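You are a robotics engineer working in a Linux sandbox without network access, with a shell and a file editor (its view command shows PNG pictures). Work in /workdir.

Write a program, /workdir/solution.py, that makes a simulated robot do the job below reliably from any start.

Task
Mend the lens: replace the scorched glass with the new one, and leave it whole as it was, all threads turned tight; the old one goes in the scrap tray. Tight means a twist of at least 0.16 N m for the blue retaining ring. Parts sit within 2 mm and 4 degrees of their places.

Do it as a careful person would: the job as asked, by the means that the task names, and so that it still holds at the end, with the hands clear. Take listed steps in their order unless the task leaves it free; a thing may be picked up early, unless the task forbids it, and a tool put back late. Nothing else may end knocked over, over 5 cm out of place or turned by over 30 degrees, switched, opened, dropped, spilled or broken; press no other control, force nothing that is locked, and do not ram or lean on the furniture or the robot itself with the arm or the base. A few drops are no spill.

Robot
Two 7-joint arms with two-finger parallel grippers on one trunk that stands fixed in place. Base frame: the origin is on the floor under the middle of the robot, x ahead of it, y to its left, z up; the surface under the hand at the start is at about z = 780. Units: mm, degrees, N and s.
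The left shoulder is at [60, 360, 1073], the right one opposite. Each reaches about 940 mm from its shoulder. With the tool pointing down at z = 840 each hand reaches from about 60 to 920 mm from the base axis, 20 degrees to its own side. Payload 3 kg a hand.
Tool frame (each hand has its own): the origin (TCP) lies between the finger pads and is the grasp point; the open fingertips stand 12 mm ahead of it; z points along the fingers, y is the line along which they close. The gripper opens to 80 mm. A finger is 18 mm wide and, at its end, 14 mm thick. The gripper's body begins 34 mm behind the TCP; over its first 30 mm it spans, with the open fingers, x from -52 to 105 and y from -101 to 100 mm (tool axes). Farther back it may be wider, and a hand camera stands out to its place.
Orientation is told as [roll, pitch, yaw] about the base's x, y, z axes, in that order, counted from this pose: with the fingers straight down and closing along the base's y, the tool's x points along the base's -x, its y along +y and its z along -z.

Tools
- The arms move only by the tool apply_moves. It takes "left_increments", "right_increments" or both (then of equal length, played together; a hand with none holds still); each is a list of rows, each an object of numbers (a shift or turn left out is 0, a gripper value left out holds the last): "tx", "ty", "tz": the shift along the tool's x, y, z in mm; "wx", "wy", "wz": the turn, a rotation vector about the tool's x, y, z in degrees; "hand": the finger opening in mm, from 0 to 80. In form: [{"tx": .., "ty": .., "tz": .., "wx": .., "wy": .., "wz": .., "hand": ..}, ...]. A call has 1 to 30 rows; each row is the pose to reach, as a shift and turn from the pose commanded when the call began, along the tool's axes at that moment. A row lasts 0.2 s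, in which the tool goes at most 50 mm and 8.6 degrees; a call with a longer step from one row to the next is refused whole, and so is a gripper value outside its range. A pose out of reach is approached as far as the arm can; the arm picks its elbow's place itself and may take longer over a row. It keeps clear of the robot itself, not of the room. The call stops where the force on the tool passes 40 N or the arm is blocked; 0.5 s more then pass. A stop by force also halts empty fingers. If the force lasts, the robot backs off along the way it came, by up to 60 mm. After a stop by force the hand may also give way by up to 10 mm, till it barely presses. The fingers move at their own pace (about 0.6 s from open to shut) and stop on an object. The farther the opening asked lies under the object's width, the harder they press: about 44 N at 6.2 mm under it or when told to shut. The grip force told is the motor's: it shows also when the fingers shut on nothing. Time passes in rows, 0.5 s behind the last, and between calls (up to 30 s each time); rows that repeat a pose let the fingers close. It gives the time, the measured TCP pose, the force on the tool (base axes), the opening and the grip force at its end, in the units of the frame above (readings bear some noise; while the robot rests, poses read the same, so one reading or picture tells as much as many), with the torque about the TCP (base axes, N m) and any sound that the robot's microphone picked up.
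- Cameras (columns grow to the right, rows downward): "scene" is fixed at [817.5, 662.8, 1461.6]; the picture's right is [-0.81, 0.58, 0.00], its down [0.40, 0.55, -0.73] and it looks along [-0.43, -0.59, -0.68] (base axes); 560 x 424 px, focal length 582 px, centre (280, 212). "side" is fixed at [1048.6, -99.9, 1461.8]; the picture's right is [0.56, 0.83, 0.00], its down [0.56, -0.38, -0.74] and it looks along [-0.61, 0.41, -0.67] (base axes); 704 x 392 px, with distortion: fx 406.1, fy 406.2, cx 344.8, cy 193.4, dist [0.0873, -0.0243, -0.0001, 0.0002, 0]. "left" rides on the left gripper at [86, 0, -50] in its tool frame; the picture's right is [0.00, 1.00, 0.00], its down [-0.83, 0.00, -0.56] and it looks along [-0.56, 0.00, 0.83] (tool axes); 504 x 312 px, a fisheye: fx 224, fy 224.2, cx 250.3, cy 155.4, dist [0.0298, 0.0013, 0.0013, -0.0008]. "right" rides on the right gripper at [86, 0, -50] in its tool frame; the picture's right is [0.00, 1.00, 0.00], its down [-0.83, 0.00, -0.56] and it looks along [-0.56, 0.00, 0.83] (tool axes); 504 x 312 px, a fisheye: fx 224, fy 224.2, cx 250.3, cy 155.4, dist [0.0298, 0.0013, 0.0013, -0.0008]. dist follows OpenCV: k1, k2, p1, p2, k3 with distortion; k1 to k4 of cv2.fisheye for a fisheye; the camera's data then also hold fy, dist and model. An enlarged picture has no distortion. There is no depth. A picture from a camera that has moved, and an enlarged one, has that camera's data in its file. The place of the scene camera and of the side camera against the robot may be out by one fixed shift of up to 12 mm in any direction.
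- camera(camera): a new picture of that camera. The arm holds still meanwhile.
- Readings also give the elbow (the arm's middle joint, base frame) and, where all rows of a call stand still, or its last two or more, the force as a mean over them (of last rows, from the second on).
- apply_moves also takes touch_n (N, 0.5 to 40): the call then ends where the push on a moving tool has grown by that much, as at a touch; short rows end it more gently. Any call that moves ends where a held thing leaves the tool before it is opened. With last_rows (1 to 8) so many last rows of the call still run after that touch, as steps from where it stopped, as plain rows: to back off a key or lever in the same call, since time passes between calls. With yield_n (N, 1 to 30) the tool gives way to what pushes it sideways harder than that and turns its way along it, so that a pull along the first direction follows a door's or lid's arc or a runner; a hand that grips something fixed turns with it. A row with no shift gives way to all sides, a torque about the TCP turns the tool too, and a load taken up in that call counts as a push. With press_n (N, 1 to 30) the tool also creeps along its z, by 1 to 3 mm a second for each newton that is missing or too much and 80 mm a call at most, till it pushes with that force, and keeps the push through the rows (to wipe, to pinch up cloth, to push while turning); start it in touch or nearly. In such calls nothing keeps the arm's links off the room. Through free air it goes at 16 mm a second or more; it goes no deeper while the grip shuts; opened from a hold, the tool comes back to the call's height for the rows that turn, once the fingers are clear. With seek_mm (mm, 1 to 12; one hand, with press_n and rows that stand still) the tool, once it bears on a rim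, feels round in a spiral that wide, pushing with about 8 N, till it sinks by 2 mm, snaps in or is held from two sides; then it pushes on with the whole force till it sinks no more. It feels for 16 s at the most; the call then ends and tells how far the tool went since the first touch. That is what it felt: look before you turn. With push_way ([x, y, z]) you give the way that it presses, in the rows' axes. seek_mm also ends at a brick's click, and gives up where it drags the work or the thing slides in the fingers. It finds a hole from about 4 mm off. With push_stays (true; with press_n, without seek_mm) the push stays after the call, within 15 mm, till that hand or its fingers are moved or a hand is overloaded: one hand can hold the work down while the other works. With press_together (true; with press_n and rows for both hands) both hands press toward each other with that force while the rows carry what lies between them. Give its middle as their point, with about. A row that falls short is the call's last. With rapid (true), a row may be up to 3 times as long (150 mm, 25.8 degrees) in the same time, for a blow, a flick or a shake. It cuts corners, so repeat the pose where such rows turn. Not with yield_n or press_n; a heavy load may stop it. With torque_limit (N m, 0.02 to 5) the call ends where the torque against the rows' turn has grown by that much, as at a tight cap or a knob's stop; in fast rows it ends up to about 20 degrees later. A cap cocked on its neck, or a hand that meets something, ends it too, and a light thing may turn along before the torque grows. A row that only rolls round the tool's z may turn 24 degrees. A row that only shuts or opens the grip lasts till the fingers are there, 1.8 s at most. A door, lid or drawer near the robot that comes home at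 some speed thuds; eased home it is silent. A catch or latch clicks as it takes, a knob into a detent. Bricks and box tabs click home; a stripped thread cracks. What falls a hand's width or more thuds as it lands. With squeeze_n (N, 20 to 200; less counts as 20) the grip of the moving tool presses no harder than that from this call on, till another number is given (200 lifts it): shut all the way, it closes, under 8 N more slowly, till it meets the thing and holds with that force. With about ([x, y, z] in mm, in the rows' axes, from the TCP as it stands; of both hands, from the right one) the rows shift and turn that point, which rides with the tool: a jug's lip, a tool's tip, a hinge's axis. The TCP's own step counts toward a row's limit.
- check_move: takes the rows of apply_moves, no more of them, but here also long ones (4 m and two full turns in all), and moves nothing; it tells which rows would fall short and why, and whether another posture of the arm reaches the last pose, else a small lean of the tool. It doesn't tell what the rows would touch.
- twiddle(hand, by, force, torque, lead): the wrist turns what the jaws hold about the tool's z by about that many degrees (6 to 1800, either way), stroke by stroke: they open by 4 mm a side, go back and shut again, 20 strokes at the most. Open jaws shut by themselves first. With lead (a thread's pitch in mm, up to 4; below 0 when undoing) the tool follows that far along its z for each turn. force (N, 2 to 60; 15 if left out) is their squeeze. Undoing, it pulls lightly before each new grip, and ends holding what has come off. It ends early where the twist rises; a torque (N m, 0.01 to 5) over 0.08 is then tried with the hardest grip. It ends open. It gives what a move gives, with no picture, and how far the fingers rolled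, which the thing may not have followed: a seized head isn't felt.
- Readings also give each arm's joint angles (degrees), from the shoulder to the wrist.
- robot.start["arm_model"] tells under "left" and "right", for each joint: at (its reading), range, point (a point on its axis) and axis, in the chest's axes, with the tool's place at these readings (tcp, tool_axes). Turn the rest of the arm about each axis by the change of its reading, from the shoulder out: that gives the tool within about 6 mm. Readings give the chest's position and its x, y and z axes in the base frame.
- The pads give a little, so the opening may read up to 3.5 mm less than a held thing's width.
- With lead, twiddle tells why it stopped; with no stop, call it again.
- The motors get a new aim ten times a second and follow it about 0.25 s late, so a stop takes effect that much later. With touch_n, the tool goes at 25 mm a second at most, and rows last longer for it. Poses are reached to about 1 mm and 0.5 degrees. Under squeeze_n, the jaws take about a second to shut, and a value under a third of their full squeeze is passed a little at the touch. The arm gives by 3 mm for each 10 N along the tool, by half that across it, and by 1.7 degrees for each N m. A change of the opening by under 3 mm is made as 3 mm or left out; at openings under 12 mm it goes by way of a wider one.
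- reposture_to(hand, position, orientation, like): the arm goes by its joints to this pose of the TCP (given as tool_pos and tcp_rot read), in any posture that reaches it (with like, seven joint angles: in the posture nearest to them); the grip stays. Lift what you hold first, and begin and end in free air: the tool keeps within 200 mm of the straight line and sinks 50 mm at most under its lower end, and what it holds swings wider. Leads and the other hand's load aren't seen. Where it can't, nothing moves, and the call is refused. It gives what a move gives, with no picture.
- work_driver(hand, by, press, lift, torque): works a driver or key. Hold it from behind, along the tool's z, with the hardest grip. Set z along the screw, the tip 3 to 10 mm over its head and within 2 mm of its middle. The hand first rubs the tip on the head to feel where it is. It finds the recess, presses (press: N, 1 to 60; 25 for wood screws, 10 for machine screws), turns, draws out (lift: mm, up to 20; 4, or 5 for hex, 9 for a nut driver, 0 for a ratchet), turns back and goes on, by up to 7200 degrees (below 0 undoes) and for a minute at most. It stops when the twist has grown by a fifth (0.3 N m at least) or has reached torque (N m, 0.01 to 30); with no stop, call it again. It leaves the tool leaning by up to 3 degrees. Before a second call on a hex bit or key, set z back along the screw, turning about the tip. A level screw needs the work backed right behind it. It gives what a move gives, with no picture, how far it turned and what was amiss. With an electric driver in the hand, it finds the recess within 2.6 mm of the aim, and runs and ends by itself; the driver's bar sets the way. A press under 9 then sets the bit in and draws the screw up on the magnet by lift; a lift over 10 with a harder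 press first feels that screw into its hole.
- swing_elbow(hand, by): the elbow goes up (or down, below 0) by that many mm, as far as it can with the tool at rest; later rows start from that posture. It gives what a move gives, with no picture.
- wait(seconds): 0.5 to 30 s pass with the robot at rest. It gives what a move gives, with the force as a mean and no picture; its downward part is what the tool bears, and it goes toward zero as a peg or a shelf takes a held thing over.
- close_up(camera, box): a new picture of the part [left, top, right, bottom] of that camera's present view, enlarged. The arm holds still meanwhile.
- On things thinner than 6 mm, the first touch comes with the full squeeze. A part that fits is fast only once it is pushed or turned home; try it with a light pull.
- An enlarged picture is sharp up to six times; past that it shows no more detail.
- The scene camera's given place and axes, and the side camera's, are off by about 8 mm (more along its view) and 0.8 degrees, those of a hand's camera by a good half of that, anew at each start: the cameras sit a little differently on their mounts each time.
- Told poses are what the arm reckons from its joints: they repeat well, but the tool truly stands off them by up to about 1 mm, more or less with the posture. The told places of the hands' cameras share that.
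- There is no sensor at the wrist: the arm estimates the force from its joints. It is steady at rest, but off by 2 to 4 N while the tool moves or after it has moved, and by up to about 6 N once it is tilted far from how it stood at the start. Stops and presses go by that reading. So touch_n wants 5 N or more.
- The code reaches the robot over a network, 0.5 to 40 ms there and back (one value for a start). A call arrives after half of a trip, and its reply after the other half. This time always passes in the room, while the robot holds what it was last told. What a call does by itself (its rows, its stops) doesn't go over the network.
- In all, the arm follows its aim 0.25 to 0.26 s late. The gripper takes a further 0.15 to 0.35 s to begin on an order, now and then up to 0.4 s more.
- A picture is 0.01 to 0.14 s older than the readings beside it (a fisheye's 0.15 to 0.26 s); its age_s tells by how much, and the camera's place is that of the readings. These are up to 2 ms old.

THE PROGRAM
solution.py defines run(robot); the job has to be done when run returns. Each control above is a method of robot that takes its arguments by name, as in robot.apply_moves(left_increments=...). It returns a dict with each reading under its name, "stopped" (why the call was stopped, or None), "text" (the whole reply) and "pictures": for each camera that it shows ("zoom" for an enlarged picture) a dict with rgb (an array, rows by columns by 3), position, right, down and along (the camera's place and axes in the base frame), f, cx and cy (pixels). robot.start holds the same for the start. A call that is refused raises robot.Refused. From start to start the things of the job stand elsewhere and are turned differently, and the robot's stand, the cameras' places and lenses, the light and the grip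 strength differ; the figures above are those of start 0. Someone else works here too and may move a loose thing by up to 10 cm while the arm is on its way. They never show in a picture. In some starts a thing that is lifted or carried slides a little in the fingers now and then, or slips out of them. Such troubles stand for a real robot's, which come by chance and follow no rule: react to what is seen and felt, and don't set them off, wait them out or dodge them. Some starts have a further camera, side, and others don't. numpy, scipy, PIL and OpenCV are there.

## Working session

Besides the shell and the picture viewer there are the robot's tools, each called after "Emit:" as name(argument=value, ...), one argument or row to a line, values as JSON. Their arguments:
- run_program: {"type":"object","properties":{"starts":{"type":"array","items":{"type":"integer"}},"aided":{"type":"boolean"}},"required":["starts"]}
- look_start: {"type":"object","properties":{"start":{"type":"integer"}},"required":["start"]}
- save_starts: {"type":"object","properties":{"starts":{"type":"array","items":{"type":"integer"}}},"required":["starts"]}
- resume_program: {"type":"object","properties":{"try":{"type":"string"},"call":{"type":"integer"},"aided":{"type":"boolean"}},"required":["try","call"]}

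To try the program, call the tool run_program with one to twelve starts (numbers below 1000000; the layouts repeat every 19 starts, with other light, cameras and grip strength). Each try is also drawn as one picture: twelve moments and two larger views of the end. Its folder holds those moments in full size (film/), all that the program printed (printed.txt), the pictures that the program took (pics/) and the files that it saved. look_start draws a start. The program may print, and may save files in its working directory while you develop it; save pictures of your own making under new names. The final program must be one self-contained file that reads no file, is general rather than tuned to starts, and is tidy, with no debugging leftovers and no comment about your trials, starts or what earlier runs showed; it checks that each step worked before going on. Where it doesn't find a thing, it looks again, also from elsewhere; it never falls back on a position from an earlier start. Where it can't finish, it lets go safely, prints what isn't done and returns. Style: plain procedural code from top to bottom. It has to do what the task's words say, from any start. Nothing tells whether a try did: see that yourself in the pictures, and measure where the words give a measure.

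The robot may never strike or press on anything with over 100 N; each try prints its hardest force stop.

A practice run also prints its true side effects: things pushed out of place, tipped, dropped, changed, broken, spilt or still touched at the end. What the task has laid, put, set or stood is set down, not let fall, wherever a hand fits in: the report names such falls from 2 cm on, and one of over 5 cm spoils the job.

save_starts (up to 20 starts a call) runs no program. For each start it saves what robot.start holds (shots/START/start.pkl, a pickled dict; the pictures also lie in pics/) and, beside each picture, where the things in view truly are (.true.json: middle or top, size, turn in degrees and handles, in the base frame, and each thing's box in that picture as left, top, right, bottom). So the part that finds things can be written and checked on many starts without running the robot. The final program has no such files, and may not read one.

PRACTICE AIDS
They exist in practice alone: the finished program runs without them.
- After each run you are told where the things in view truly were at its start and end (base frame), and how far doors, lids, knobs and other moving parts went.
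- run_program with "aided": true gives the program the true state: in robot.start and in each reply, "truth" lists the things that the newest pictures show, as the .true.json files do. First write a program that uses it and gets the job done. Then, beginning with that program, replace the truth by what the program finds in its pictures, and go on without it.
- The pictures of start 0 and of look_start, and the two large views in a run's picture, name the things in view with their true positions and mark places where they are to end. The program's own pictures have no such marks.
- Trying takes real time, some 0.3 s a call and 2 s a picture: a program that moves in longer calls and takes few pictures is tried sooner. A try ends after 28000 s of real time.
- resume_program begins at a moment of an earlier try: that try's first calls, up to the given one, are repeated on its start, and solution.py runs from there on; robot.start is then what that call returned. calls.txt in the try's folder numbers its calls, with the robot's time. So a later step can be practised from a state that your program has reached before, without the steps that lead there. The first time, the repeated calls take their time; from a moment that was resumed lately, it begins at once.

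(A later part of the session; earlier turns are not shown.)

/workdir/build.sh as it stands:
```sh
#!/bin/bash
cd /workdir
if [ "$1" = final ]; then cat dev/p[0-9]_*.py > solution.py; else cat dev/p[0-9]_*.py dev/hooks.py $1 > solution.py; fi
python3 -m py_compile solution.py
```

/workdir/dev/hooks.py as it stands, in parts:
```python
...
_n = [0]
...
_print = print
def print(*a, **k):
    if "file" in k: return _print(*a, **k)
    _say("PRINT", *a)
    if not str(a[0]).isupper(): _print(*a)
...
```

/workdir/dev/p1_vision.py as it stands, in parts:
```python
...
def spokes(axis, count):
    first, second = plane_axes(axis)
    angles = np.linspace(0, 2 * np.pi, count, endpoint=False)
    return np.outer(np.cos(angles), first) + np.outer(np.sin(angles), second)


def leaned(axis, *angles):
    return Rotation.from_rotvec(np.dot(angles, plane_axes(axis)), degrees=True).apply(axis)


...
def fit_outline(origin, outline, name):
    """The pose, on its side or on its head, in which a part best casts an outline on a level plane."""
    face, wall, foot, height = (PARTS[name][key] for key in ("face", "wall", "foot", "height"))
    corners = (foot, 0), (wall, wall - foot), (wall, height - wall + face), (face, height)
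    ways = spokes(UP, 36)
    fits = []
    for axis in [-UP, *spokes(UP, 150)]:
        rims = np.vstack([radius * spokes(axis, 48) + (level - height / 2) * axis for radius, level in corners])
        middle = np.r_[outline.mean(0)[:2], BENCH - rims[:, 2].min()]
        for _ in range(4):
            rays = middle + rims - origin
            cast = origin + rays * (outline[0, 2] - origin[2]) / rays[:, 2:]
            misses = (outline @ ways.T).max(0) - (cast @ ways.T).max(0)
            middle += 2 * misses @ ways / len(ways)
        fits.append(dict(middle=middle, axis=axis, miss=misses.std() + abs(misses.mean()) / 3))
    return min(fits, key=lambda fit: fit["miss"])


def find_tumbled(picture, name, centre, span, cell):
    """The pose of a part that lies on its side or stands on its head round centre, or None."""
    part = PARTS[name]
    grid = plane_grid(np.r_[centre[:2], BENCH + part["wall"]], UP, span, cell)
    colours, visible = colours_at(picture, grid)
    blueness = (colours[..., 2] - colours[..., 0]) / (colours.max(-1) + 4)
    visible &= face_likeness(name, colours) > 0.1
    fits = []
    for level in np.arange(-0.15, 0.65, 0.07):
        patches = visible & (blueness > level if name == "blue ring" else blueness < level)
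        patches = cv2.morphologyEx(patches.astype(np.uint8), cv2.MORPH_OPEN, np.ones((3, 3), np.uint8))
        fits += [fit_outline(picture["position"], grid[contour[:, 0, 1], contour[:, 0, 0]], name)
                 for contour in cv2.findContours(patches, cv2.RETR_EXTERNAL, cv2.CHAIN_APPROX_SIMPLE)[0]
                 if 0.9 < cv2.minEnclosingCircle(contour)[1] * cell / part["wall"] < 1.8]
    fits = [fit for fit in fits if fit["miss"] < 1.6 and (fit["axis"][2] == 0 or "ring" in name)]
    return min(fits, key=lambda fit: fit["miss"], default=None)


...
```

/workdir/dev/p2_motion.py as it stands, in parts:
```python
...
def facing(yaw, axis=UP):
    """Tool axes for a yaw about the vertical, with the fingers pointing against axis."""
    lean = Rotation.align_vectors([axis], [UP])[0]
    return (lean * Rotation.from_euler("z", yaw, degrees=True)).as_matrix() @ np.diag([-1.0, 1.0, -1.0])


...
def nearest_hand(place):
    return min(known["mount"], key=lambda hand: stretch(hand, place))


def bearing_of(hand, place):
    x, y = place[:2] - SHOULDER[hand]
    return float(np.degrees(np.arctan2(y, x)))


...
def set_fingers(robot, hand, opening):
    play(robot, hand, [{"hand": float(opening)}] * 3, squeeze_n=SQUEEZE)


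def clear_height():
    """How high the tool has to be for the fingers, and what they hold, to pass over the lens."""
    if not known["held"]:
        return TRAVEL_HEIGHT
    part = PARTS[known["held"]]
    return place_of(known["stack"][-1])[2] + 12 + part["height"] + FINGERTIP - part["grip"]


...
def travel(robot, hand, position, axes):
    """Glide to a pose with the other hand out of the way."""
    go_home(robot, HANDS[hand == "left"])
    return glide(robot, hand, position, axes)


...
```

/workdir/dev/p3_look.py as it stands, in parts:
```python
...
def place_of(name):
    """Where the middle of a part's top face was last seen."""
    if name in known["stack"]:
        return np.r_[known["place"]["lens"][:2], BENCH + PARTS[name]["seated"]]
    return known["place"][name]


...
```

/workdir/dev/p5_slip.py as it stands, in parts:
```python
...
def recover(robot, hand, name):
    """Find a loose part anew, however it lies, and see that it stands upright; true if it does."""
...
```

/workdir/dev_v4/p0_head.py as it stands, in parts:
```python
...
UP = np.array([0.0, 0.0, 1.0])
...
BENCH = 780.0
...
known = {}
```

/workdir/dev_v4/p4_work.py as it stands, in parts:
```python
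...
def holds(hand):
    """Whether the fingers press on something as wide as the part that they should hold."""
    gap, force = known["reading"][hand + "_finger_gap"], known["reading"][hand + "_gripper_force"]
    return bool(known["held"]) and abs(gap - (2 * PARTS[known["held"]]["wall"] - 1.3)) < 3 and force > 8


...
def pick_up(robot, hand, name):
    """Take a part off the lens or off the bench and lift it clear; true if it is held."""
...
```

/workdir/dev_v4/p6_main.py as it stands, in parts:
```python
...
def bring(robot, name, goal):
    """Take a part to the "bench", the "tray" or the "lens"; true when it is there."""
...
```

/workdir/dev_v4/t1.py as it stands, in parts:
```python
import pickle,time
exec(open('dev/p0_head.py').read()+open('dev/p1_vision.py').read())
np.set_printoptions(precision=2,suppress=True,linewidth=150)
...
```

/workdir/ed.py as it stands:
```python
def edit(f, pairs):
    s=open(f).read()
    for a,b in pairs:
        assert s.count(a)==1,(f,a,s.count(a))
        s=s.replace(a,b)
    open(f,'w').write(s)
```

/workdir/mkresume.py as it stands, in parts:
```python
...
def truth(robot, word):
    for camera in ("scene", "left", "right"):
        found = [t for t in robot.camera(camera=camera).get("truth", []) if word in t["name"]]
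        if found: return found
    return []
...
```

```bash
cd /workdir; cat > dev/e10.py <<'EOF'
def tell(robot, word):
    return [(t["centre"], t.get("tilt")) for t in truth(robot, word)]
def drop_near(robot, h, name, d, angle):
    lens = known["place"]["lens"]
    ok = bring(robot, name, "bench")
    _print(" bring", ok, _n[0], tell(robot, "brass"))
    if not ok: return False
    h = nearest_hand(place_of(name))
    _print(" pick", pick_up(robot, h, name), end=" ")
    if not holds(h): return False
    way = np.array([np.cos(np.radians(angle)), np.sin(np.radians(angle)), 0])
    p = np.r_[lens[:2], BENCH] + d * way
    travel(robot, h, np.r_[p[:2], clear_height()], facing(bearing_of(h, p)))
    set_fingers(robot, h, 60)
    robot.wait(seconds=2)
    _print("dropped", d, angle, _n[0], tell(robot, name[:5] if name != "blue ring" else "blue ret"))
    ok = recover(robot, h, name)
    _print(" recover", ok, _n[0], known["place"][name])
    return ok
def experiment(robot):
    h = "left"
    _print("lens", known["place"]["lens"])
    _print(" recover", recover(robot, h, "brass ring"), _n[0], tell(robot, "brass"))
    for d, angle in ((57, 125), (45, 215), (35, 80), (10, 100), (22, 170)):
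        if not drop_near(robot, h, "brass ring", d, angle): break
    else: _print(" bring", bring(robot, "brass ring", "bench"), tell(robot, "brass"))
EOF
python3 mkresume.py runs/029_start41/known_112.pkl dev/e10.py && echo ok
```

```text
ok
```

Emit:
resume_program(
  try="029_start41",
  call=418,
  aided=true,
)

```text
start 41: the program ran to its end; ended at 1345 s after 500 calls; force stops 0; side effects: none; picture: runs/030_start41/film.png
truly, at the start (base frame, mm): lens barrel middle [771.0, 82.0, 817.0], turned -100.0 degrees; new glass middle [771.0, 298.0, 791.0], turned 102.0 degrees; brass pressure ring middle [771.0, 82.0, 866.0], turned -100.0 degrees; blue retaining ring middle [771.0, 82.0, 861.0], turned -100.0 degrees; scorched glass middle [771.0, 82.0, 856.0], turned -100.0 degrees; lens scrap top [710.0, -70.0, 784.0], turned -90.0 degrees; scrap tray middle [710.0, -70.0, 792.0], turned -90.0 degrees; white optics pad middle [781.0, 247.0, 782.0], turned -113.0 degrees
truly, at the end (base frame, mm): lens barrel middle [771.0, 82.0, 817.0], turned -100.0 degrees; new glass middle [771.0, 298.0, 791.0], turned 102.0 degrees; brass pressure ring middle [674.0, 208.0, 787.0], turned 4.0 degrees; blue retaining ring middle [702.0, 324.0, 797.0], turned 73.0 degrees; scorched glass middle [772.0, 82.0, 856.0], turned -100.0 degrees; lens scrap top [711.0, -75.0, 784.0], turned -90.0 degrees; white optics pad middle [781.0, 247.0, 782.0], turned -113.0 degrees; keyboard drawer middle [758.0, 380.0, 650.0], slid to 0.0 (shut 0.0, open 240.0); scrap tray middle [711.0, -75.0, 792.0], turned -90.0 degrees; white lot card middle [955.0, 90.0, 781.0], turned -87.0 degrees; ink pad middle [1000.0, 260.0, 788.0], turned -90.0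 degrees; blue reset button middle [938.0, 419.0, 826.0], slid to -0.0 (shut 0.0, open 2.0); grade dial middle [935.0, 478.0, 834.0], turned to -45.0 degrees (shut -45.0, open 45.0); rubber stamp middle [1030.0, 359.0, 819.0], turned -90.0 degrees; extractor switch middle [935.0, 542.0, 834.0], turned to 40.0 degrees (shut -40.0, open 40.0); small cleaning brush middle [1040.0, 450.0, 797.0], turned -90.0 degrees
truly, parts that move: keyboard drawer slides from 0 (shut) to 240 (open) mm: 0 at the start, 0 to 0 on the way, 0 at the end; blue reset button slides from 0 (shut) to 2 (open) mm: -0 at the start, -0 to -0 on the way, -0 at the end; grade dial turns from -45 (shut) to 45 (open) degrees: -45 at the start, -45 to -45 on the way, -45 at the end; extractor switch turns from -40 (shut) to 40 (open) degrees: 40 at the start, 40 to 40 on the way, 40 at the end; gauge plunger slides from 0 (shut) to 10 (open) mm: -0 at the start, -0 to -0 on the way, -0 at the end; bench scale tare button slides from 0 (shut) to 2 (open) mm: -0 at the start, -0 to -0 on the way, -0 at the end
lens [770.84  81.04 875.76]
 recover True 42 [([664.0, 197.0, 787.0], 0)]
 bring True 68 [([662.0, 36.0, 787.0], 0)]
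 pick True dropped 57 125 85 [([739.0, 128.0, 809.0], 0)]
 recover True 93 [738.18 127.51 817.11]
 bring True 117 [([674.0, 209.0, 787.0], 0)]
 pick True dropped 45 215 134 [([674.0, 16.0, 787.0], 180)]
 recover True 239 [683.59 200.91 795.23]
 bring True 264 [([798.0, 392.0, 787.0], 0)]
 pick True dropped 35 80 281 []
 recover True 332 [664.97 156.07 795.49]
 bring True 357 [([670.0, 237.0, 787.0], 0)]
 pick True dropped 10 100 376 []
 recover True 423 [653.14 187.05 795.17]
 bring True 448 [([662.0, 32.0, 787.0], 0)]
 pick True dropped 22 170 465 [([664.0, 104.0, 787.0], 0)]
 recover True 474 [663.8  103.47 795.17]
 bring True [([674.0, 208.0, 787.0], 0)]
```

```bash
cd /workdir; python3 - <<'EOF'
s=open("dev/e10.py").read()
s=s[:s.index("def experiment")]
s=s.replace('tell(robot, "brass")','tell(robot, word(name))').replace('name[:5] if name != "blue ring" else "blue ret"','word(name)')
s+='''def word(name): return {"blue ring": "blue ret"}.get(name, name[:5])
def experiment(robot):
    h = "left"
    for name, d, angle in (("blue ring", 60, 125), ("blue ring", 45, 215), ("new glass", 50, 100), ("new glass", 28, 200), ("blue ring", 25, 80), ("blue ring", 8, 100), ("new glass", 10, 90)):
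        _print(name)
        if not drop_near(robot, h, name, d, angle): break
        _print(" bring", bring(robot, name, "bench"), _n[0], tell(robot, word(name)))
'''
s=s.replace('''    ok = bring(robot, name, "bench")
    _print(" bring", ok, _n[0], tell(robot, word(name)))
    if not ok: return False
''','')
open("dev/e11.py","w").write(s)
EOF
python3 mkresume.py runs/030_start41/known_end.pkl dev/e11.py && echo ok; tail -2 runs/030_start41/calls.txt
```

```text
ok
917 1345.1 s apply_moves
918 1345.1 s camera
```

Emit:
resume_program(
  try="030_start41",
  call=918,
  aided=true,
)

```text
start 41: the program ran to its end; ended at 1502 s after 137 calls; force stops 0; side effects: none; picture: runs/031_start41/film.png
truly, at the start (base frame, mm): lens barrel middle [771.0, 82.0, 817.0], turned -100.0 degrees; new glass middle [771.0, 298.0, 791.0], turned 102.0 degrees; brass pressure ring middle [771.0, 82.0, 866.0], turned -100.0 degrees; blue retaining ring middle [771.0, 82.0, 861.0], turned -100.0 degrees; scorched glass middle [771.0, 82.0, 856.0], turned -100.0 degrees; lens scrap top [710.0, -70.0, 784.0], turned -90.0 degrees; scrap tray middle [710.0, -70.0, 792.0], turned -90.0 degrees; white optics pad middle [781.0, 247.0, 782.0], turned -113.0 degrees
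truly, at the end (base frame, mm): lens barrel middle [771.0, 82.0, 817.0], turned -100.0 degrees; new glass middle [771.0, 298.0, 791.0], turned 102.0 degrees; brass pressure ring middle [689.0, 187.0, 787.0], turned -56.0 degrees; blue retaining ring middle [714.0, 201.0, 807.0], turned 33.0 degrees; scorched glass middle [771.0, 82.0, 856.0], turned -94.0 degrees; lens scrap top [711.0, -74.0, 784.0], turned -90.0 degrees; scrap tray middle [711.0, -74.0, 792.0], turned -90.0 degrees; white optics pad middle [781.0, 247.0, 782.0], turned -113.0 degrees
truly, parts that move: keyboard drawer slides from 0 (shut) to 240 (open) mm: 0 at the start, 0 to 0 on the way, 0 at the end; blue reset button slides from 0 (shut) to 2 (open) mm: -0 at the start, -0 to -0 on the way, -0 at the end; grade dial turns from -45 (shut) to 45 (open) degrees: -45 at the start, -45 to -45 on the way, -45 at the end; extractor switch turns from -40 (shut) to 40 (open) degrees: 40 at the start, 40 to 40 on the way, 40 at the end; gauge plunger slides from 0 (shut) to 10 (open) mm: -0 at the start, -0 to -0 on the way, -0 at the end
blue ring
 pick True dropped 60 125 29 [([714.0, 201.0, 807.0], 158)]
 recover False 137 [701.31 323.85 814.16]
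```

```bash
cd /workdir; grep -v '\. apply' runs/031_start41/log.txt | grep -v measure | sed -n '/> recover/,$p' | cut -c1-150 | head -50; ls runs/031_start41/pics | head -80 | tr '\n' ' '
```

```text
 30  > recover left blue ring
 36   < spot left blue ring False 2.6s
 37   < find_tumbled blue ring None 2.0s
 40   < spot scene blue ring False 2.1s
 43   < spot side blue ring False 2.2s
 46   < spot left blue ring False 1.0s
 47   < find_tumbled blue ring None 0.7s
 52   < spot right blue ring False 2.1s
 53   < find_tumbled blue ring None 1.3s
 55   < spot scene blue ring False 1.0s
 58   < spot side blue ring False 2.1s
 66   < spot left blue ring False 3.9s
 67   < find_tumbled blue ring None 0.6s
 73   < spot right blue ring False 2.8s
 74   < find_tumbled blue ring None 1.3s
 76   < spot scene blue ring False 1.1s
 79   < spot side blue ring False 2.0s
 84   < spot left blue ring False 2.2s
 85   < find_tumbled blue ring None 2.6s
 90   < spot right blue ring False 2.0s
 91   < find_tumbled blue ring None 1.9s
 93   < spot scene blue ring False 1.0s
 96   < spot side blue ring False 2.1s
102   < spot left blue ring False 2.4s
103   < find_tumbled blue ring tumbled([716.33 196.67 797.  ] axis [-0. -0. -1.] miss 1.20) 0.6s
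103   > set_upright blue ring
109    < spot left blue ring False 2.8s
110    < find_leaning blue ring None 1.2s
110    < find_tumbled blue ring None 0.3s
110   < set_upright blue ring False 
115   < spot right blue ring False 1.3s
116   < find_tumbled blue ring None 0.8s
118   < spot scene blue ring False 0.9s
121   < spot side blue ring False 1.9s
126   < spot left blue ring False 2.0s
127   < find_tumbled blue ring None 0.5s
131   < spot right blue ring False 0.9s
132   < find_tumbled blue ring None 1.3s
134   < spot scene blue ring False 1.1s
137   < spot side blue ring False 2.2s
137  < recover left blue ring False 
1002_zoom.json 1002_zoom.png 1003_left.json 1003_left.png 1007_zoom.json 1007_zoom.png 1011_zoom.json 1011_zoom.png 1017_scene.json 1017_scene.png 1020_left.json 1020_left.png 1021_zoom.json 1021_zoom.png 1022_zoom.json 1022_zoom.png 1023_zoom.json 1023_zoom.png 1024_left.json 1024_left.png 1025_scene.json 1025_scene.png 1026_zoom.json 1026_zoom.png 1027_zoom.json 1027_zoom.png 1028_side.json 1028_side.png 1029_zoom.json 1029_zoom.png 1030_zoom.json 1030_zoom.png 1032_left.json 1032_left.png 1033_zoom.json 1033_zoom.png 1034_left.json 1034_left.png 1037_right.json 1037_right.png 1038_zoom.json 1038_zoom.png 1039_zoom.json 1039_zoom.png 1040_right.json 1040_right.png 1041_scene.json 1041_scene.png 1042_zoom.json 1042_zoom.png 1043_side.json 1043_side.png 1044_zoom.json 1044_zoom.png 1045_zoom.json 1045_zoom.png 1048_left.json 1048_left.png 1049_zoom.json 1049_zoom.png 1050_zoom.json 1050_zoom.png 1051_zoom.json 1051_zoom.png 1052_zoom.json 1052_zoom.png 1053_zoom.json 1053_zoom.png 1054_left.json 1054_left.png 1057_right.json 1057_right.png 1058_zoom.json 1058_zoom.png 1059_zoom.json 1059_zoom.png 1060_zoom.json 1060_zoom.png 1061_right.json 1061_right.png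 
```

```bash
cd /workdir; python3 - <<'EOF'
import pickle, cv2, glob
for n in ("037","047","085","110"):
    a,k=pickle.load(open("runs/031_start41/t_%s.pkl"%n,"rb"))
    cv2.imwrite("/tmp/q_%s.png"%n,a[0]["rgb"][...,::-1])
EOF
cat mont.py | head -20; python3 mont.py /tmp/m1.png 2 500 /tmp/q_037.png /tmp/q_047.png /tmp/q_085.png /tmp/q_110.png
```

```text
import sys,cv2,numpy as np
out=sys.argv[1]; cols=int(sys.argv[2]); sz=int(sys.argv[3]); ims=[]
for f in sys.argv[4:]:
    i=cv2.imread(f); k=sz/max(i.shape[:2]); i=cv2.resize(i,None,fx=k,fy=k,interpolation=cv2.INTER_CUBIC if k>1 else cv2.INTER_AREA)
    cv2.putText(i,f.split('/')[-1][:30],(3,12),0,0.4,(0,255,255),1); ims.append(i)
H=max(i.shape[0] for i in ims); W=max(i.shape[1] for i in ims)
ims=[cv2.copyMakeBorder(i,0,H-i.shape[0],0,W-i.shape[1],0) for i in ims]
while len(ims)%cols: ims.append(np.zeros_like(ims[0]))
cv2.imwrite(out,np.vstack([np.hstack(ims[i:i+cols]) for i in range(0,len(ims),cols)]))
```

View /tmp/m1.png

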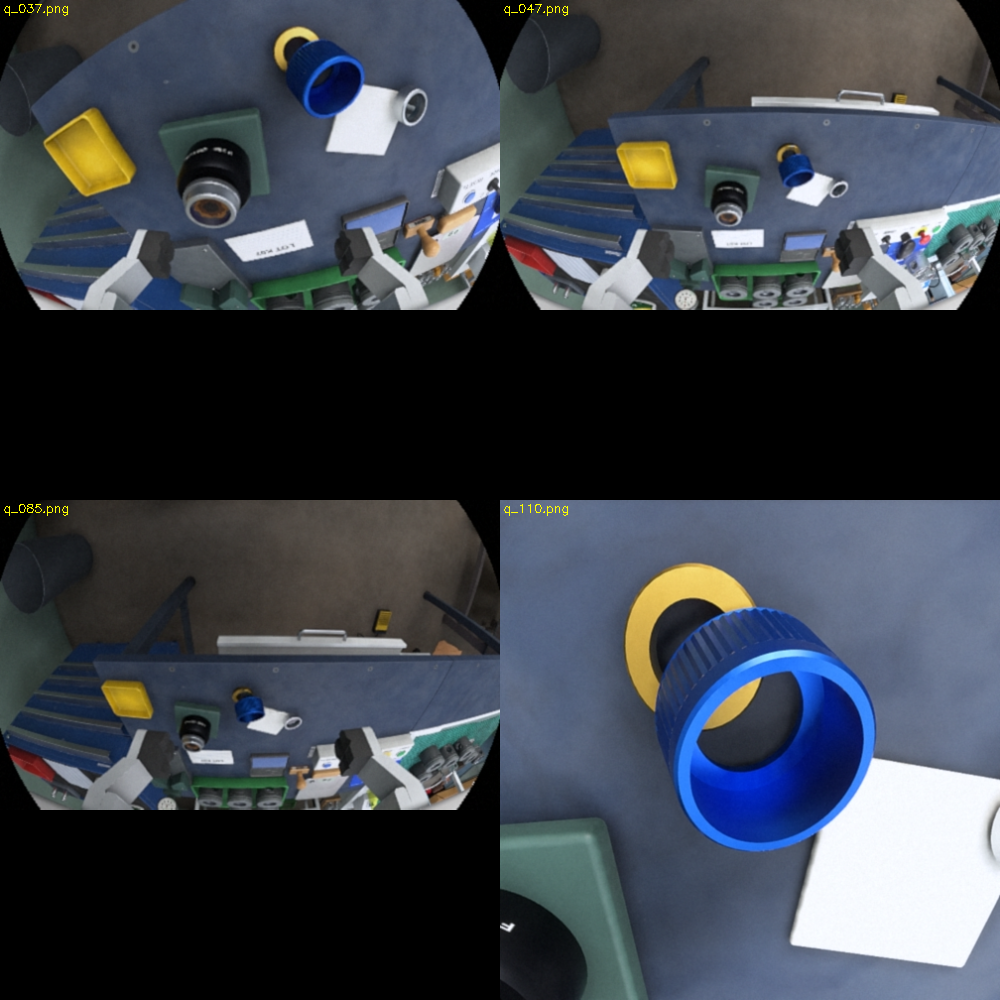

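```bash
cd /workdir; cat > /tmp/ed2.py <<'EOF'
from ed import edit
edit("dev/p1_vision.py", [
('''    """The pose, on its side or on its head, in which a part best casts an outline on a level plane."""
''', '''    """The tumbled pose in which a part best casts an outline on a level plane; leaning poses count as less likely."""
'''),
('''    fits = []
    for axis in [-UP, *spokes(UP, 150)]:
''', '''    poses = [(axis, 0.0) for axis in (-UP, *spokes(UP, 150))]
    poses += [(leaned(-UP, *angle * way[:2]), 0.3) for angle in (20, 40, 60) for way in spokes(UP, 24)]
    fits = []
    for axis, doubt in poses:
'''),
('''miss=misses.std() + abs(misses.mean()) / 3))''', '''miss=misses.std() + abs(misses.mean()) / 3 + doubt))'''),
('''The pose of a part that lies on its side or stands on its head round centre, or None.''', '''The pose of a part that lies on its side or upside down round centre, or None.'''),
])
EOF
PYTHONPATH=. python3 /tmp/ed2.py
cat > dev/t12.py <<'EOF'
import sys, pickle, glob, time
src="".join(open(f).read() for f in sorted(glob.glob("/workdir/dev/p[0-3]_*.py")))
exec(src)
np.set_printoptions(precision=2, suppress=True)
for f in sys.argv[1:]:
    a,k=pickle.load(open(f,"rb")); t=time.time()
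    x=find_tumbled(*a)
    print(f[5:8],f[-7:-4],a[1],a[3],"%.1fs"%(time.time()-t), x and "%s %s %.2f"%(x["middle"],x["axis"],x["miss"]))
EOF
python3 dev/t12.py runs/031_start41/t_*.pkl runs/030_start41/t_*.pkl runs/02[3-8]_start41/t_*.pkl
```

```text
031 037 blue ring 400 2.9s [712.4  200.8  805.21] [-0.3  -0.17 -0.94] 0.99
031 047 blue ring 400 0.9s None
031 053 blue ring 400 1.7s None
031 067 blue ring 400 0.7s [710.39 200.41 805.21] [-0.3  -0.17 -0.94] 1.56
031 074 blue ring 400 1.8s None
031 085 blue ring 400 3.8s None
031 091 blue ring 400 2.8s None
031 103 blue ring 400 0.9s [716.33 196.67 797.  ] [-0. -0. -1.] 1.20
031 110 blue ring 70 0.5s [713.01 200.41 805.21] [-0.3  -0.17 -0.94] 0.73
031 116 blue ring 400 1.1s None
031 127 blue ring 400 0.7s [706.89 200.04 805.21] [-0.3  -0.17 -0.94] 1.56
031 132 blue ring 400 1.9s None
030 013 brass ring 400 2.8s [673.69 232.04 787.5 ] [-0. -0. -1.] 0.51
030 022 brass ring 70 1.7s [674.65 230.98 787.5 ] [-0. -0. -1.] 0.17
030 144 brass ring 400 2.8s [673.16  15.17 787.5 ] [-0. -0. -1.] 0.33
030 153 brass ring 70 1.0s [673.45  15.84 787.5 ] [-0. -0. -1.] 0.16
030 210 brass ring 400 1.1s [672.79  15.67 787.5 ] [-0. -0. -1.] 0.56
030 219 brass ring 70 1.0s [673.36  15.86 787.5 ] [-0. -0. -1.] 0.15
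030 293 brass ring 400 2.0s [781.23 171.68 787.5 ] [-0. -0. -1.] 0.39
030 302 brass ring 70 1.0s [781.26 171.14 787.5 ] [-0. -0. -1.] 0.16
030 388 brass ring 400 2.9s [754.83 160.24 787.5 ] [-0. -0. -1.] 0.33
030 397 brass ring 70 1.0s [754.53 160.57 787.5 ] [-0. -0. -1.] 0.15
023 011 blue ring 400 5.0s [679.45 181.63 809.  ] [-0.76 -0.65 -0.  ] 0.54
023 019 blue ring 70 0.4s [680.2  181.57 809.  ] [0.73 0.68 0.  ] 0.30
023 064 blue ring 70 0.4s [669.54 192.12 809.  ] [0.7  0.71 0.  ] 0.31
023 087 blue ring 400 1.5s [708.33 377.6  797.  ] [-0. -0. -1.] 0.37
023 092 blue ring 70 0.5s [708.4  378.32 797.  ] [-0. -0. -1.] 0.22
023 114 blue ring 70 0.4s [684.27 287.31 809.  ] [-0.1  -0.99 -0.  ] 0.25
023 221 scorched glass 400 2.0s [665.17  38.04 801.  ] [-0.5  -0.87 -0.  ] 0.79
023 241 scorched glass 400 2.8s [663.97  34.99 801.  ] [-0.57 -0.82 -0.  ] 0.96
023 250 scorched glass 70 1.4s [663.93  36.63 801.  ] [-0.5  -0.87 -0.  ] 0.71
023 260 scorched glass 400 2.0s None
023 281 scorched glass 400 1.5s [713.74 319.9  801.  ] [-0.43 -0.9  -0.  ] 0.94
023 290 scorched glass 400 1.6s [664.31  38.3  801.  ] [0.57 0.82 0.  ] 1.28
023 309 scorched glass 400 1.8s [665.77  35.51 801.  ] [-0.39 -0.92 -0.  ] 1.36
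023 317 scorched glass 400 1.4s None
023 338 scorched glass 400 2.5s None
024 011 blue ring 400 4.9s [679.45 181.63 809.  ] [-0.76 -0.65 -0.  ] 0.54
024 019 blue ring 70 0.4s [680.06 181.44 809.  ] [0.73 0.68 0.  ] 0.30
024 112 brass ring 400 1.4s [804.   384.59 801.  ] [-0.54  0.84  0.  ] 1.08
024 133 brass ring 400 1.9s None
024 142 brass ring 400 3.6s None
024 163 brass ring 400 1.1s None
024 172 brass ring 400 1.2s None
024 193 brass ring 400 3.0s None
024 202 brass ring 400 4.7s [ 407.79 -130.2   801.  ] [-0.96 -0.29 -0.  ] 1.06
024 223 brass ring 400 3.0s [802.25 385.95 801.  ] [-0.57  0.82  0.  ] 1.36
024 232 brass ring 400 0.1s None
024 253 brass ring 400 0.8s None
024 262 brass ring 400 3.1s None
026 011 brass ring 70 1.0s [806.85 384.16 801.  ] [-0.54  0.84  0.  ] 0.47
027 011 brass ring 70 1.1s [805.33 384.6  801.  ] [-0.54  0.84  0.  ] 0.50
027 045 brass ring 400 2.6s [752.45 422.12 787.5 ] [-0. -0. -1.] 0.53
027 052 brass ring 70 1.0s [752.07 421.63 787.5 ] [-0. -0. -1.] 0.15
027 132 scorched glass 400 2.1s [666.61 119.77 801.  ] [-0.15  0.99  0.  ] 0.74
027 142 scorched glass 70 0.4s [666.48 120.75 801.  ] [-0.19  0.98  0.  ] 0.97
028 012 brass ring 400 1.3s [808.18 382.74 801.  ] [-0.54  0.84  0.  ] 1.11
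028 017 brass ring 70 1.0s [807.11 384.49 801.  ] [-0.54  0.84  0.  ] 0.43
```

```bash
cd /workdir; python3 - <<'EOF'
s=open("dev/e11.py").read()
s=s.replace('''    for name, d, angle in (("blue ring", 60, 125), ''','''    _print(" recover", recover(robot, h, "blue ring"), _n[0], tell(robot, "blue ret"))
    _print(" bring", bring(robot, "blue ring", "bench"), _n[0], tell(robot, "blue ret"))
    for name, d, angle in (''')
open("dev/e12.py","w").write(s)
EOF
ls runs/031_start41/known*; python3 mkresume.py runs/031_start41/known_30.pkl dev/e12.py && echo ok; sed -n 944,950p runs/031_start41/calls.txt
```

```text
runs/031_start41/known_30.pkl
runs/031_start41/known_5.pkl
runs/031_start41/known_9.pkl
runs/031_start41/known_end.pkl
ok
944 1366.8 s apply_moves
945 1370.4 s apply_moves
946 1371.5 s apply_moves
947 1374.0 s wait
948 1374.0 s camera
949 1375.0 s apply_moves
950 1376.3 s apply_moves
```

Emit:
resume_program(
  try="031_start41",
  call=948,
  aided=true,
)

```text
start 41: the program ran to its end; ended at 2579 s after 807 calls; force stops 0; side effects: none; picture: runs/032_start41/film.png
truly, at the start (base frame, mm): lens barrel middle [771.0, 82.0, 817.0], turned -100.0 degrees; new glass middle [771.0, 298.0, 791.0], turned 102.0 degrees; brass pressure ring middle [771.0, 82.0, 866.0], turned -100.0 degrees; blue retaining ring middle [771.0, 82.0, 861.0], turned -100.0 degrees; scorched glass middle [771.0, 82.0, 856.0], turned -100.0 degrees; lens scrap top [710.0, -70.0, 784.0], turned -90.0 degrees; scrap tray middle [710.0, -70.0, 792.0], turned -90.0 degrees; white optics pad middle [781.0, 247.0, 782.0], turned -113.0 degrees
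truly, at the end (base frame, mm): lens barrel middle [771.0, 82.0, 817.0], turned -100.0 degrees; new glass middle [799.0, 352.0, 788.0], turned 94.0 degrees; brass pressure ring middle [684.0, 182.0, 787.0], turned -61.0 degrees; blue retaining ring middle [673.0, 292.0, 797.0], turned 160.0 degrees; scorched glass middle [770.0, 82.0, 856.0], turned -97.0 degrees; lens scrap top [711.0, -76.0, 784.0], turned -90.0 degrees; white optics pad middle [781.0, 250.0, 782.0], turned -113.0 degrees; blue reset button middle [938.0, 419.0, 826.0], slid to -0.0 (shut 0.0, open 2.0); grade dial middle [935.0, 478.0, 834.0], turned to -45.0 degrees (shut -45.0, open 45.0); keyboard drawer middle [758.0, 380.0, 650.0], slid to 0.0 (shut 0.0, open 240.0); ink pad middle [1000.0, 260.0, 788.0], turned -90.0 degrees; extractor switch middle [935.0, 542.0, 834.0], turned to 40.0 degrees (shut -40.0, open 40.0); rubber stamp middle [1030.0, 359.0, 819.0], turned -90.0 degrees; small cleaning brush middle [1040.0, 450.0, 797.0], turned -90.0 degrees; white lot card middle [955.0, 90.0, 781.0], turned -87.0 degrees; bench scale tare button middle [1114.0, 420.0, 799.0], slid to -0.0 (shut 0.0, open 2.0)
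truly, parts that move: keyboard drawer slides from 0 (shut) to 240 (open) mm: 0 at the start, 0 to 0 on the way, 0 at the end; blue reset button slides from 0 (shut) to 2 (open) mm: -0 at the start, -0 to -0 on the way, -0 at the end; grade dial turns from -45 (shut) to 45 (open) degrees: -45 at the start, -45 to -45 on the way, -45 at the end; extractor switch turns from -40 (shut) to 40 (open) degrees: 40 at the start, 40 to 40 on the way, 40 at the end; gauge plunger slides from 0 (shut) to 10 (open) mm: -0 at the start, -0 to -0 on the way, -0 at the end; bench scale tare button slides from 0 (shut) to 2 (open) mm: -0 at the start, -0 to -0 on the way, -0 at the end
 recover True 221 [([651.0, 330.0, 797.0], 0)]
 bring True 247 [([770.0, 396.0, 797.0], 0)]
blue ring
 pick True dropped 45 215 264 [([674.0, 10.0, 797.0], 180)]
 recover True 316 [688.07 333.3  814.24]
 bring True 340 [([798.0, 388.0, 797.0], 0)]
new glass
 pick True dropped 50 100 362 [([746.0, 199.0, 791.0], 172)]
 recover True 372 [744.98 197.52 798.7 ]
 bring True 484 [([686.0, 281.0, 788.0], 180)]
new glass
 pick True dropped 28 200 501 [([708.0, 40.0, 800.0], 44)]
 recover True 576 [655.82 304.96 796.32]
 bring True 601 [([706.0, 379.0, 788.0], 0)]
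blue ring
 pick True dropped 25 80 620 []
 recover True 681 [799.34 358.69 813.55]
 bring True 705 [([674.0, 292.0, 797.0], 0)]
blue ring
 pick True dropped 8 100 722 [([771.0, 82.0, 864.0], 0)]
 recover True 730 [770.09  81.35 881.55]
 bring True 753 [([673.0, 292.0, 797.0], 0)]
new glass
 pick True dropped 10 90 772 [([796.0, 257.0, 793.0], 0)]
 recover True 781 [795.36 256.46 801.4 ]
 bring True 806 [([799.0, 352.0, 788.0], 0)]
```

```bash
cd /workdir; grep -v '\. apply' runs/032_start41/log.txt | awk '$1>=362 && $1<=500' | grep -v 'free_spot\|choose_hand\|can_reach' | cut -c1-130 | head -90
```

```text
362  . wait r {'seconds': 2} t1924 [399.9, -400.1, 1100.1] [0.2, 0.0, 0.0] F [0.2, -3.1, -0.7] Mz -0.02 gap 80.2 0.1  
363  > recover left new glass
367   < measure new glass fit([744.74 197.59 798.96] tilt [-2.85 -7.32] s0.98) 0.5s
367   < scorched_share  0.00 0.0s
367   < spot left new glass True 0.8s
367   > set_upright new glass
371    < measure new glass fit([771.42  81.61 863.95] tilt [ 0.18 -0.08] s0.98) 0.5s
371    < scorched_share  0.68 0.0s
372    < measure new glass fit([744.98 197.52 798.7 ] tilt [-2.79 -7.22] s0.98) 0.5s
372    < scorched_share  0.00 0.0s
372    < spot left new glass True 1.3s
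372   < set_upright new glass True 
372  < recover left new glass True 
372  > bring new glass bench
377   > pick_up left new glass
377    > grip left new glass
380     < measure new glass fit([745.57 197.46 798.6 ] tilt [-3.08 -7.55] s0.96) 0.6s
385     < feel_down left 0.33 0.0s
386     < measure new glass fit([745.88 197.01 799.35] tilt [-3.26 -7.53] s0.97) 0.2s
389     < feel_down left 6.93 0.0s
389    < grip left new glass False 
390   < pick_up left new glass False 
390   > recover left new glass
393    < measure new glass fit([745.74 197.35 798.66] tilt [-3.14 -7.5 ] s0.99) 0.5s
393    < scorched_share  0.00 0.0s
393    < spot left new glass True 0.8s
393    > set_upright new glass
397     < measure new glass fit([771.47  81.51 864.29] tilt [ 0.18 -0.09] s0.98) 0.5s
397     < scorched_share  0.67 0.0s
398     < measure new glass fit([744.93 197.5  798.92] tilt [-2.76 -7.15] s0.98) 0.5s
398     < scorched_share  0.00 0.0s
398     < spot left new glass True 1.3s
398    < set_upright new glass True 
398   < recover left new glass True 
403   > pick_up left new glass
403    > grip left new glass
406     < measure new glass fit([745.62 197.33 798.48] tilt [-3.09 -7.54] s0.96) 0.6s
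411     < feel_down left 0.51 0.0s
412     < measure new glass fit([746.47 197.22 799.2 ] tilt [-3.25 -7.52] s0.97) 0.2s
415     < feel_down left 7.47 0.0s
415    < grip left new glass False 
416   < pick_up left new glass False 
416   > recover left new glass
419    < measure new glass fit([745.93 197.26 798.32] tilt [-3.12 -7.5 ] s0.98) 0.5s
419    < scorched_share  0.00 0.0s
419    < spot left new glass True 0.8s
419    > set_upright new glass
423     < measure new glass fit([771.55  81.45 864.38] tilt [ 0.15 -0.11] s0.98) 0.5s
423     < scorched_share  0.67 0.0s
424     < measure new glass fit([745.07 197.3  798.77] tilt [-2.62 -7.17] s0.98) 0.5s
424     < scorched_share  0.00 0.0s
424     < spot left new glass True 1.3s
424    < set_upright new glass True 
424   < recover left new glass True 
424   > relocate new glass
425    > descend left
459    < descend left False 
459   < relocate new glass False 
463   > pick_up left new glass
463    > grip left new glass
466     < measure new glass fit([745.5  197.37 798.5 ] tilt [-3.06 -7.57] s0.96) 0.6s
471     < feel_down left 1.13 0.0s
472     < measure new glass fit([745.84 196.9  800.21] tilt [-3.34 -7.82] s0.97) 0.2s
474     < feel_down left 0.69 0.0s
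476     < measure new glass fit([745.55 196.76 798.84] tilt [-3.16 -7.49] s0.90) 0.7s
476     < in_hand left new glass ([ 0.61 -0.03  5.19], [-0.  0. -1.]) 0.7s
476    < grip left new glass True 
477   < pick_up left new glass True 
477   > set_aside left new glass
477    > stand_on left new glass
480     < measure new glass fit([684.61 280.11 890.57] tilt [ 0.31 -0.05] s0.94) 0.6s
480     < in_hand left new glass ([ 1.56 -0.24  4.84], [-0.  0. -1.]) 0.7s
481     < feel_down left -0.04 0.0s
482     < feel_down left 0.46 0.0s
484    < stand_on left new glass True 
484   < set_aside left new glass True 
484  < bring new glass bench True 
485  > pick_up left new glass
485   > grip left new glass
487    < measure new glass fit([686.08 280.23 796.31] tilt [0.18 0.01] s0.95) 0.6s
491    < feel_down left 0.29 0.0s
492    < measure new glass fit([686.29 280.34 796.98] tilt [0.17 0.04] s0.93) 0.2s
494    < feel_down left -0.08 0.0s
496    < measure new glass fit([686.2  279.96 796.43] tilt [ 0.16 -0.01] s0.96) 0.6s
496    < in_hand left new glass ([ 0.27 -0.25  3.87], [ 0.  0. -1.]) 0.6s
496   < grip left new glass True 
497  < pick_up left new glass True 
```

```bash
cd /workdir; grep 'measure new glass' runs/032_start41/log.txt | awk '$1>340 && ($1<362 || $1>575)' | cut -c1-110 | head -30; python3 - <<'EOF'
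import pickle, cv2, glob, os
for n in ("348","352","487","492","583","584","585","589","590"):
    f="runs/032_start41/m_%s.pkl"%n
    if os.path.exists(f):
        a,k=pickle.load(open(f,"rb"))
        cv2.imwrite("/tmp/g_%s.png"%n,a[0]["rgb"][...,::-1])
EOF
ls /tmp/g_*
```

```text
345    < measure new glass fit([770.65 299.1  799.46] tilt [ 0.15 10.21] s0.91) 0.6s
353    < measure new glass fit([770.69 297.49 799.5 ] tilt [ 0.14 10.02] s0.94) 0.2s
357    < measure new glass fit([769.28 298.29 799.7 ] tilt [-0.41  9.97] s0.96) 0.6s
576    < measure new glass fit([655.82 304.96 796.32] tilt [0.23 0.11] s0.95) 0.4s
584     < measure new glass fit([656.48 305.38 796.3 ] tilt [0.16 0.08] s0.94) 0.5s
589     < measure new glass fit([656.43 305.54 796.28] tilt [0.19 0.03] s0.83) 0.4s
593     < measure new glass fit([656.46 305.04 796.35] tilt [0.2  0.01] s0.97) 0.6s
597     < measure new glass fit([705.48 380.75 891.79] tilt [-0.09 -0.16] s0.96) 0.6s
758    < measure new glass fit([706.   378.62 795.66] tilt [-0.14  0.12] s0.93) 0.6s
763    < measure new glass fit([705.78 379.12 796.66] tilt [0.09 0.15] s0.94) 0.2s
767    < measure new glass fit([706.16 379.26 796.48] tilt [0.14 0.12] s0.93) 0.7s
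777   < measure new glass fit([794.91 257.42 801.21] tilt [ 0.22 -0.18] s0.97) 0.4s
781    < measure new glass fit([795.36 256.46 801.4 ] tilt [0.27 0.04] s0.99) 0.5s
789     < measure new glass fit([795.74 256.77 801.13] tilt [ 0.21 -0.01] s0.97) 0.6s
794     < measure new glass fit([796.45 256.45 802.  ] tilt [ 0.16 -0.04] s0.96) 0.2s
798     < measure new glass fit([796.19 256.28 801.47] tilt [0.19 0.01] s0.96) 0.7s
802     < measure new glass fit([797.13 351.58 891.74] tilt [-0.13  0.31] s0.94) 0.7s
/tmp/g_487.png
/tmp/g_492.png
/tmp/g_584.png
/tmp/g_589.png
```

```bash
cd /workdir; python3 mont.py /tmp/m1.png 2 450 /tmp/g_487.png /tmp/g_492.png /tmp/g_584.png /tmp/g_589.png
```

```text
(no output)
```

View /tmp/m1.png

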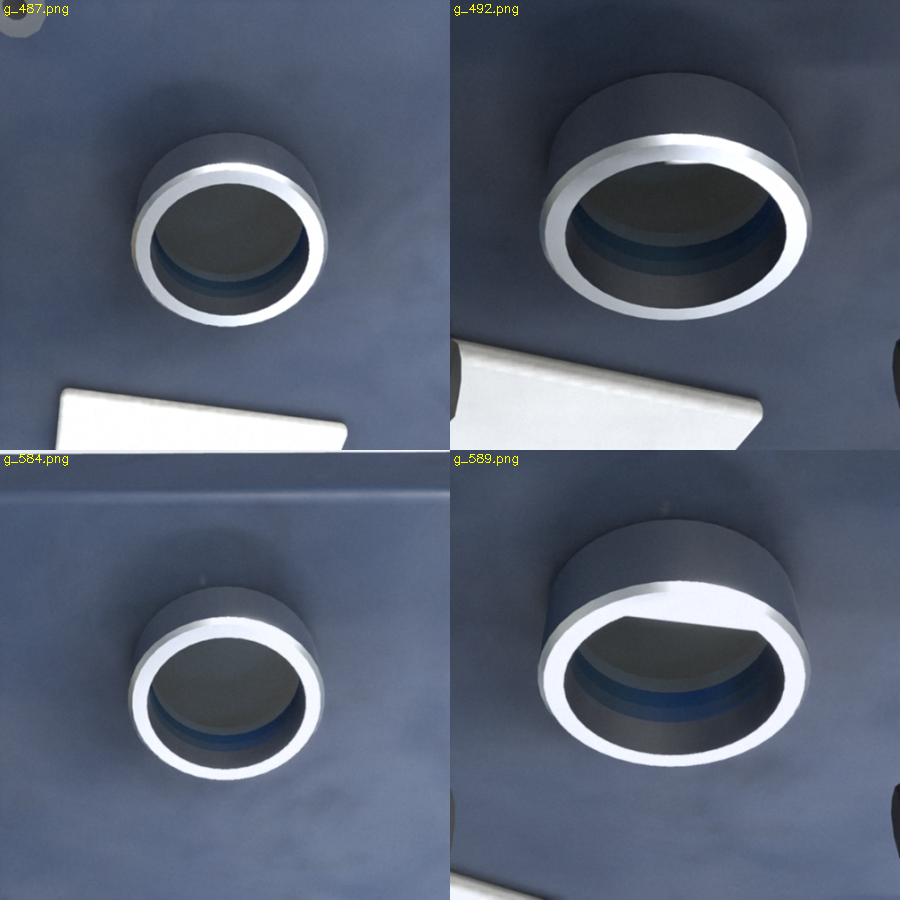

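```bash
cd /workdir; awk '($1>=384 && $1<=389) || ($1>=426 && $1<=440) || ($1>=470 && $1<=474)' runs/032_start41/log.txt | grep 'apply' | cut -c1-190
```

```text
385     . apply l {'touch_n': 6.0} t1947 [743.6, 193.6, 826.6] [2.2, 8.0, -98.0] F [-0.1, 0.9, -1.5] Mz 0.01 gap 60.0 0.1  
387     . apply l {'touch_n': 6.0} t1949 [744.8, 194.8, 815.4] [1.8, 7.7, -98.1] F [-0.4, 0.4, -0.4] Mz 0.01 gap 60.0 0.0  
388     . apply l {'touch_n': 6.0} t1950 [746.1, 196.1, 809.6] [1.6, 8.2, -98.3] F [0.0, 1.5, 0.2] Mz -0.08 gap 60.0 0.0 stopped in row 5 (left hand): touch 
389     . apply l {'touch_n': 6.0} t1951 [746.4, 196.1, 809.8] [1.8, 8.1, -98.3] F [0.4, 1.5, -1.3] Mz -0.16 gap 60.0 0.0 stopped in row 3 (left hand): touch 
426     . apply l  t1994 [799.6, 184.5, 935.5] [-0.1, 0.0, -13.3] F [-0.2, 1.1, -1.5] Mz -0.16 gap 66.1 0.0  
427     . apply l  t1996 [745.0, 197.0, 934.7] [0.2, -24.8, -58.5] F [0.4, 0.4, -0.4] Mz -0.11 gap 66.1 0.1  
428     . apply l  t1997 [744.8, 196.8, 926.4] [0.1, -24.8, -58.4] F [1.2, 1.9, -0.5] Mz -0.15 gap 66.1 0.1  
430     . apply l {'touch_n': 6.0} t2001 [745.8, 197.2, 845.5] [-0.3, -25.1, -58.3] F [-0.8, 0.7, 0.4] Mz -0.04 gap 66.1 0.0  
431     . apply l {'touch_n': 6.0} t2006 [745.0, 197.0, 809.7] [-0.4, -25.1, -58.2] F [0.0, 0.5, -0.6] Mz -0.11 gap 66.1 0.1 stopped in row 21 (left hand): touch 
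432     . apply l  t2008 [744.0, 196.8, 934.4] [-0.3, -25.0, -58.3] F [0.5, 0.8, -1.0] Mz -0.22 gap 66.1 0.0  
433     . apply l  t2010 [745.0, 197.6, 935.3] [0.5, -24.9, -103.1] F [1.2, 0.9, -0.2] Mz -0.24 gap 66.1 0.0  
434     . apply l  t2011 [745.1, 197.0, 925.2] [-0.3, -24.9, -103.3] F [1.4, 0.5, -0.4] Mz -0.19 gap 66.1 0.0  
436     . apply l {'touch_n': 6.0} t2015 [745.4, 197.4, 846.2] [0.0, -25.3, -103.5] F [1.4, 0.5, 0.5] Mz -0.13 gap 66.1 0.2  
437     . apply l {'touch_n': 6.0} t2020 [745.7, 197.9, 806.0] [-0.1, -25.0, -103.3] F [1.4, 1.3, -1.9] Mz -0.1 gap 66.1 0.1 stopped in row 24 (left hand): touch 
438     . apply l  t2023 [744.7, 196.8, 935.2] [0.0, -25.0, -103.3] F [1.6, 0.9, -0.3] Mz -0.24 gap 66.1 0.0  
439     . apply l  t2025 [744.5, 198.2, 934.5] [0.0, -40.0, -58.4] F [0.5, 1.4, -1.2] Mz -0.18 gap 66.1 0.0  
440     . apply l  t2026 [745.6, 196.8, 926.3] [0.0, -40.0, -58.6] F [0.0, 0.5, 0.4] Mz -0.18 gap 66.1 0.1  
471     . apply l {'touch_n': 6.0} t2087 [743.9, 192.6, 827.2] [2.0, 8.0, -98.5] F [-0.1, 1.2, 0.1] Mz -0.12 gap 60.0 0.0  
473     . apply l {'touch_n': 6.0} t2088 [745.1, 196.1, 816.2] [1.9, 8.1, -97.9] F [1.3, 0.5, -0.5] Mz 0.05 gap 60.0 0.0  
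474     . apply l {'touch_n': 6.0} t2090 [745.5, 195.2, 804.2] [1.9, 8.0, -98.4] F [0.7, 0.4, -1.0] Mz -0.02 gap 60.0 0.1  
```

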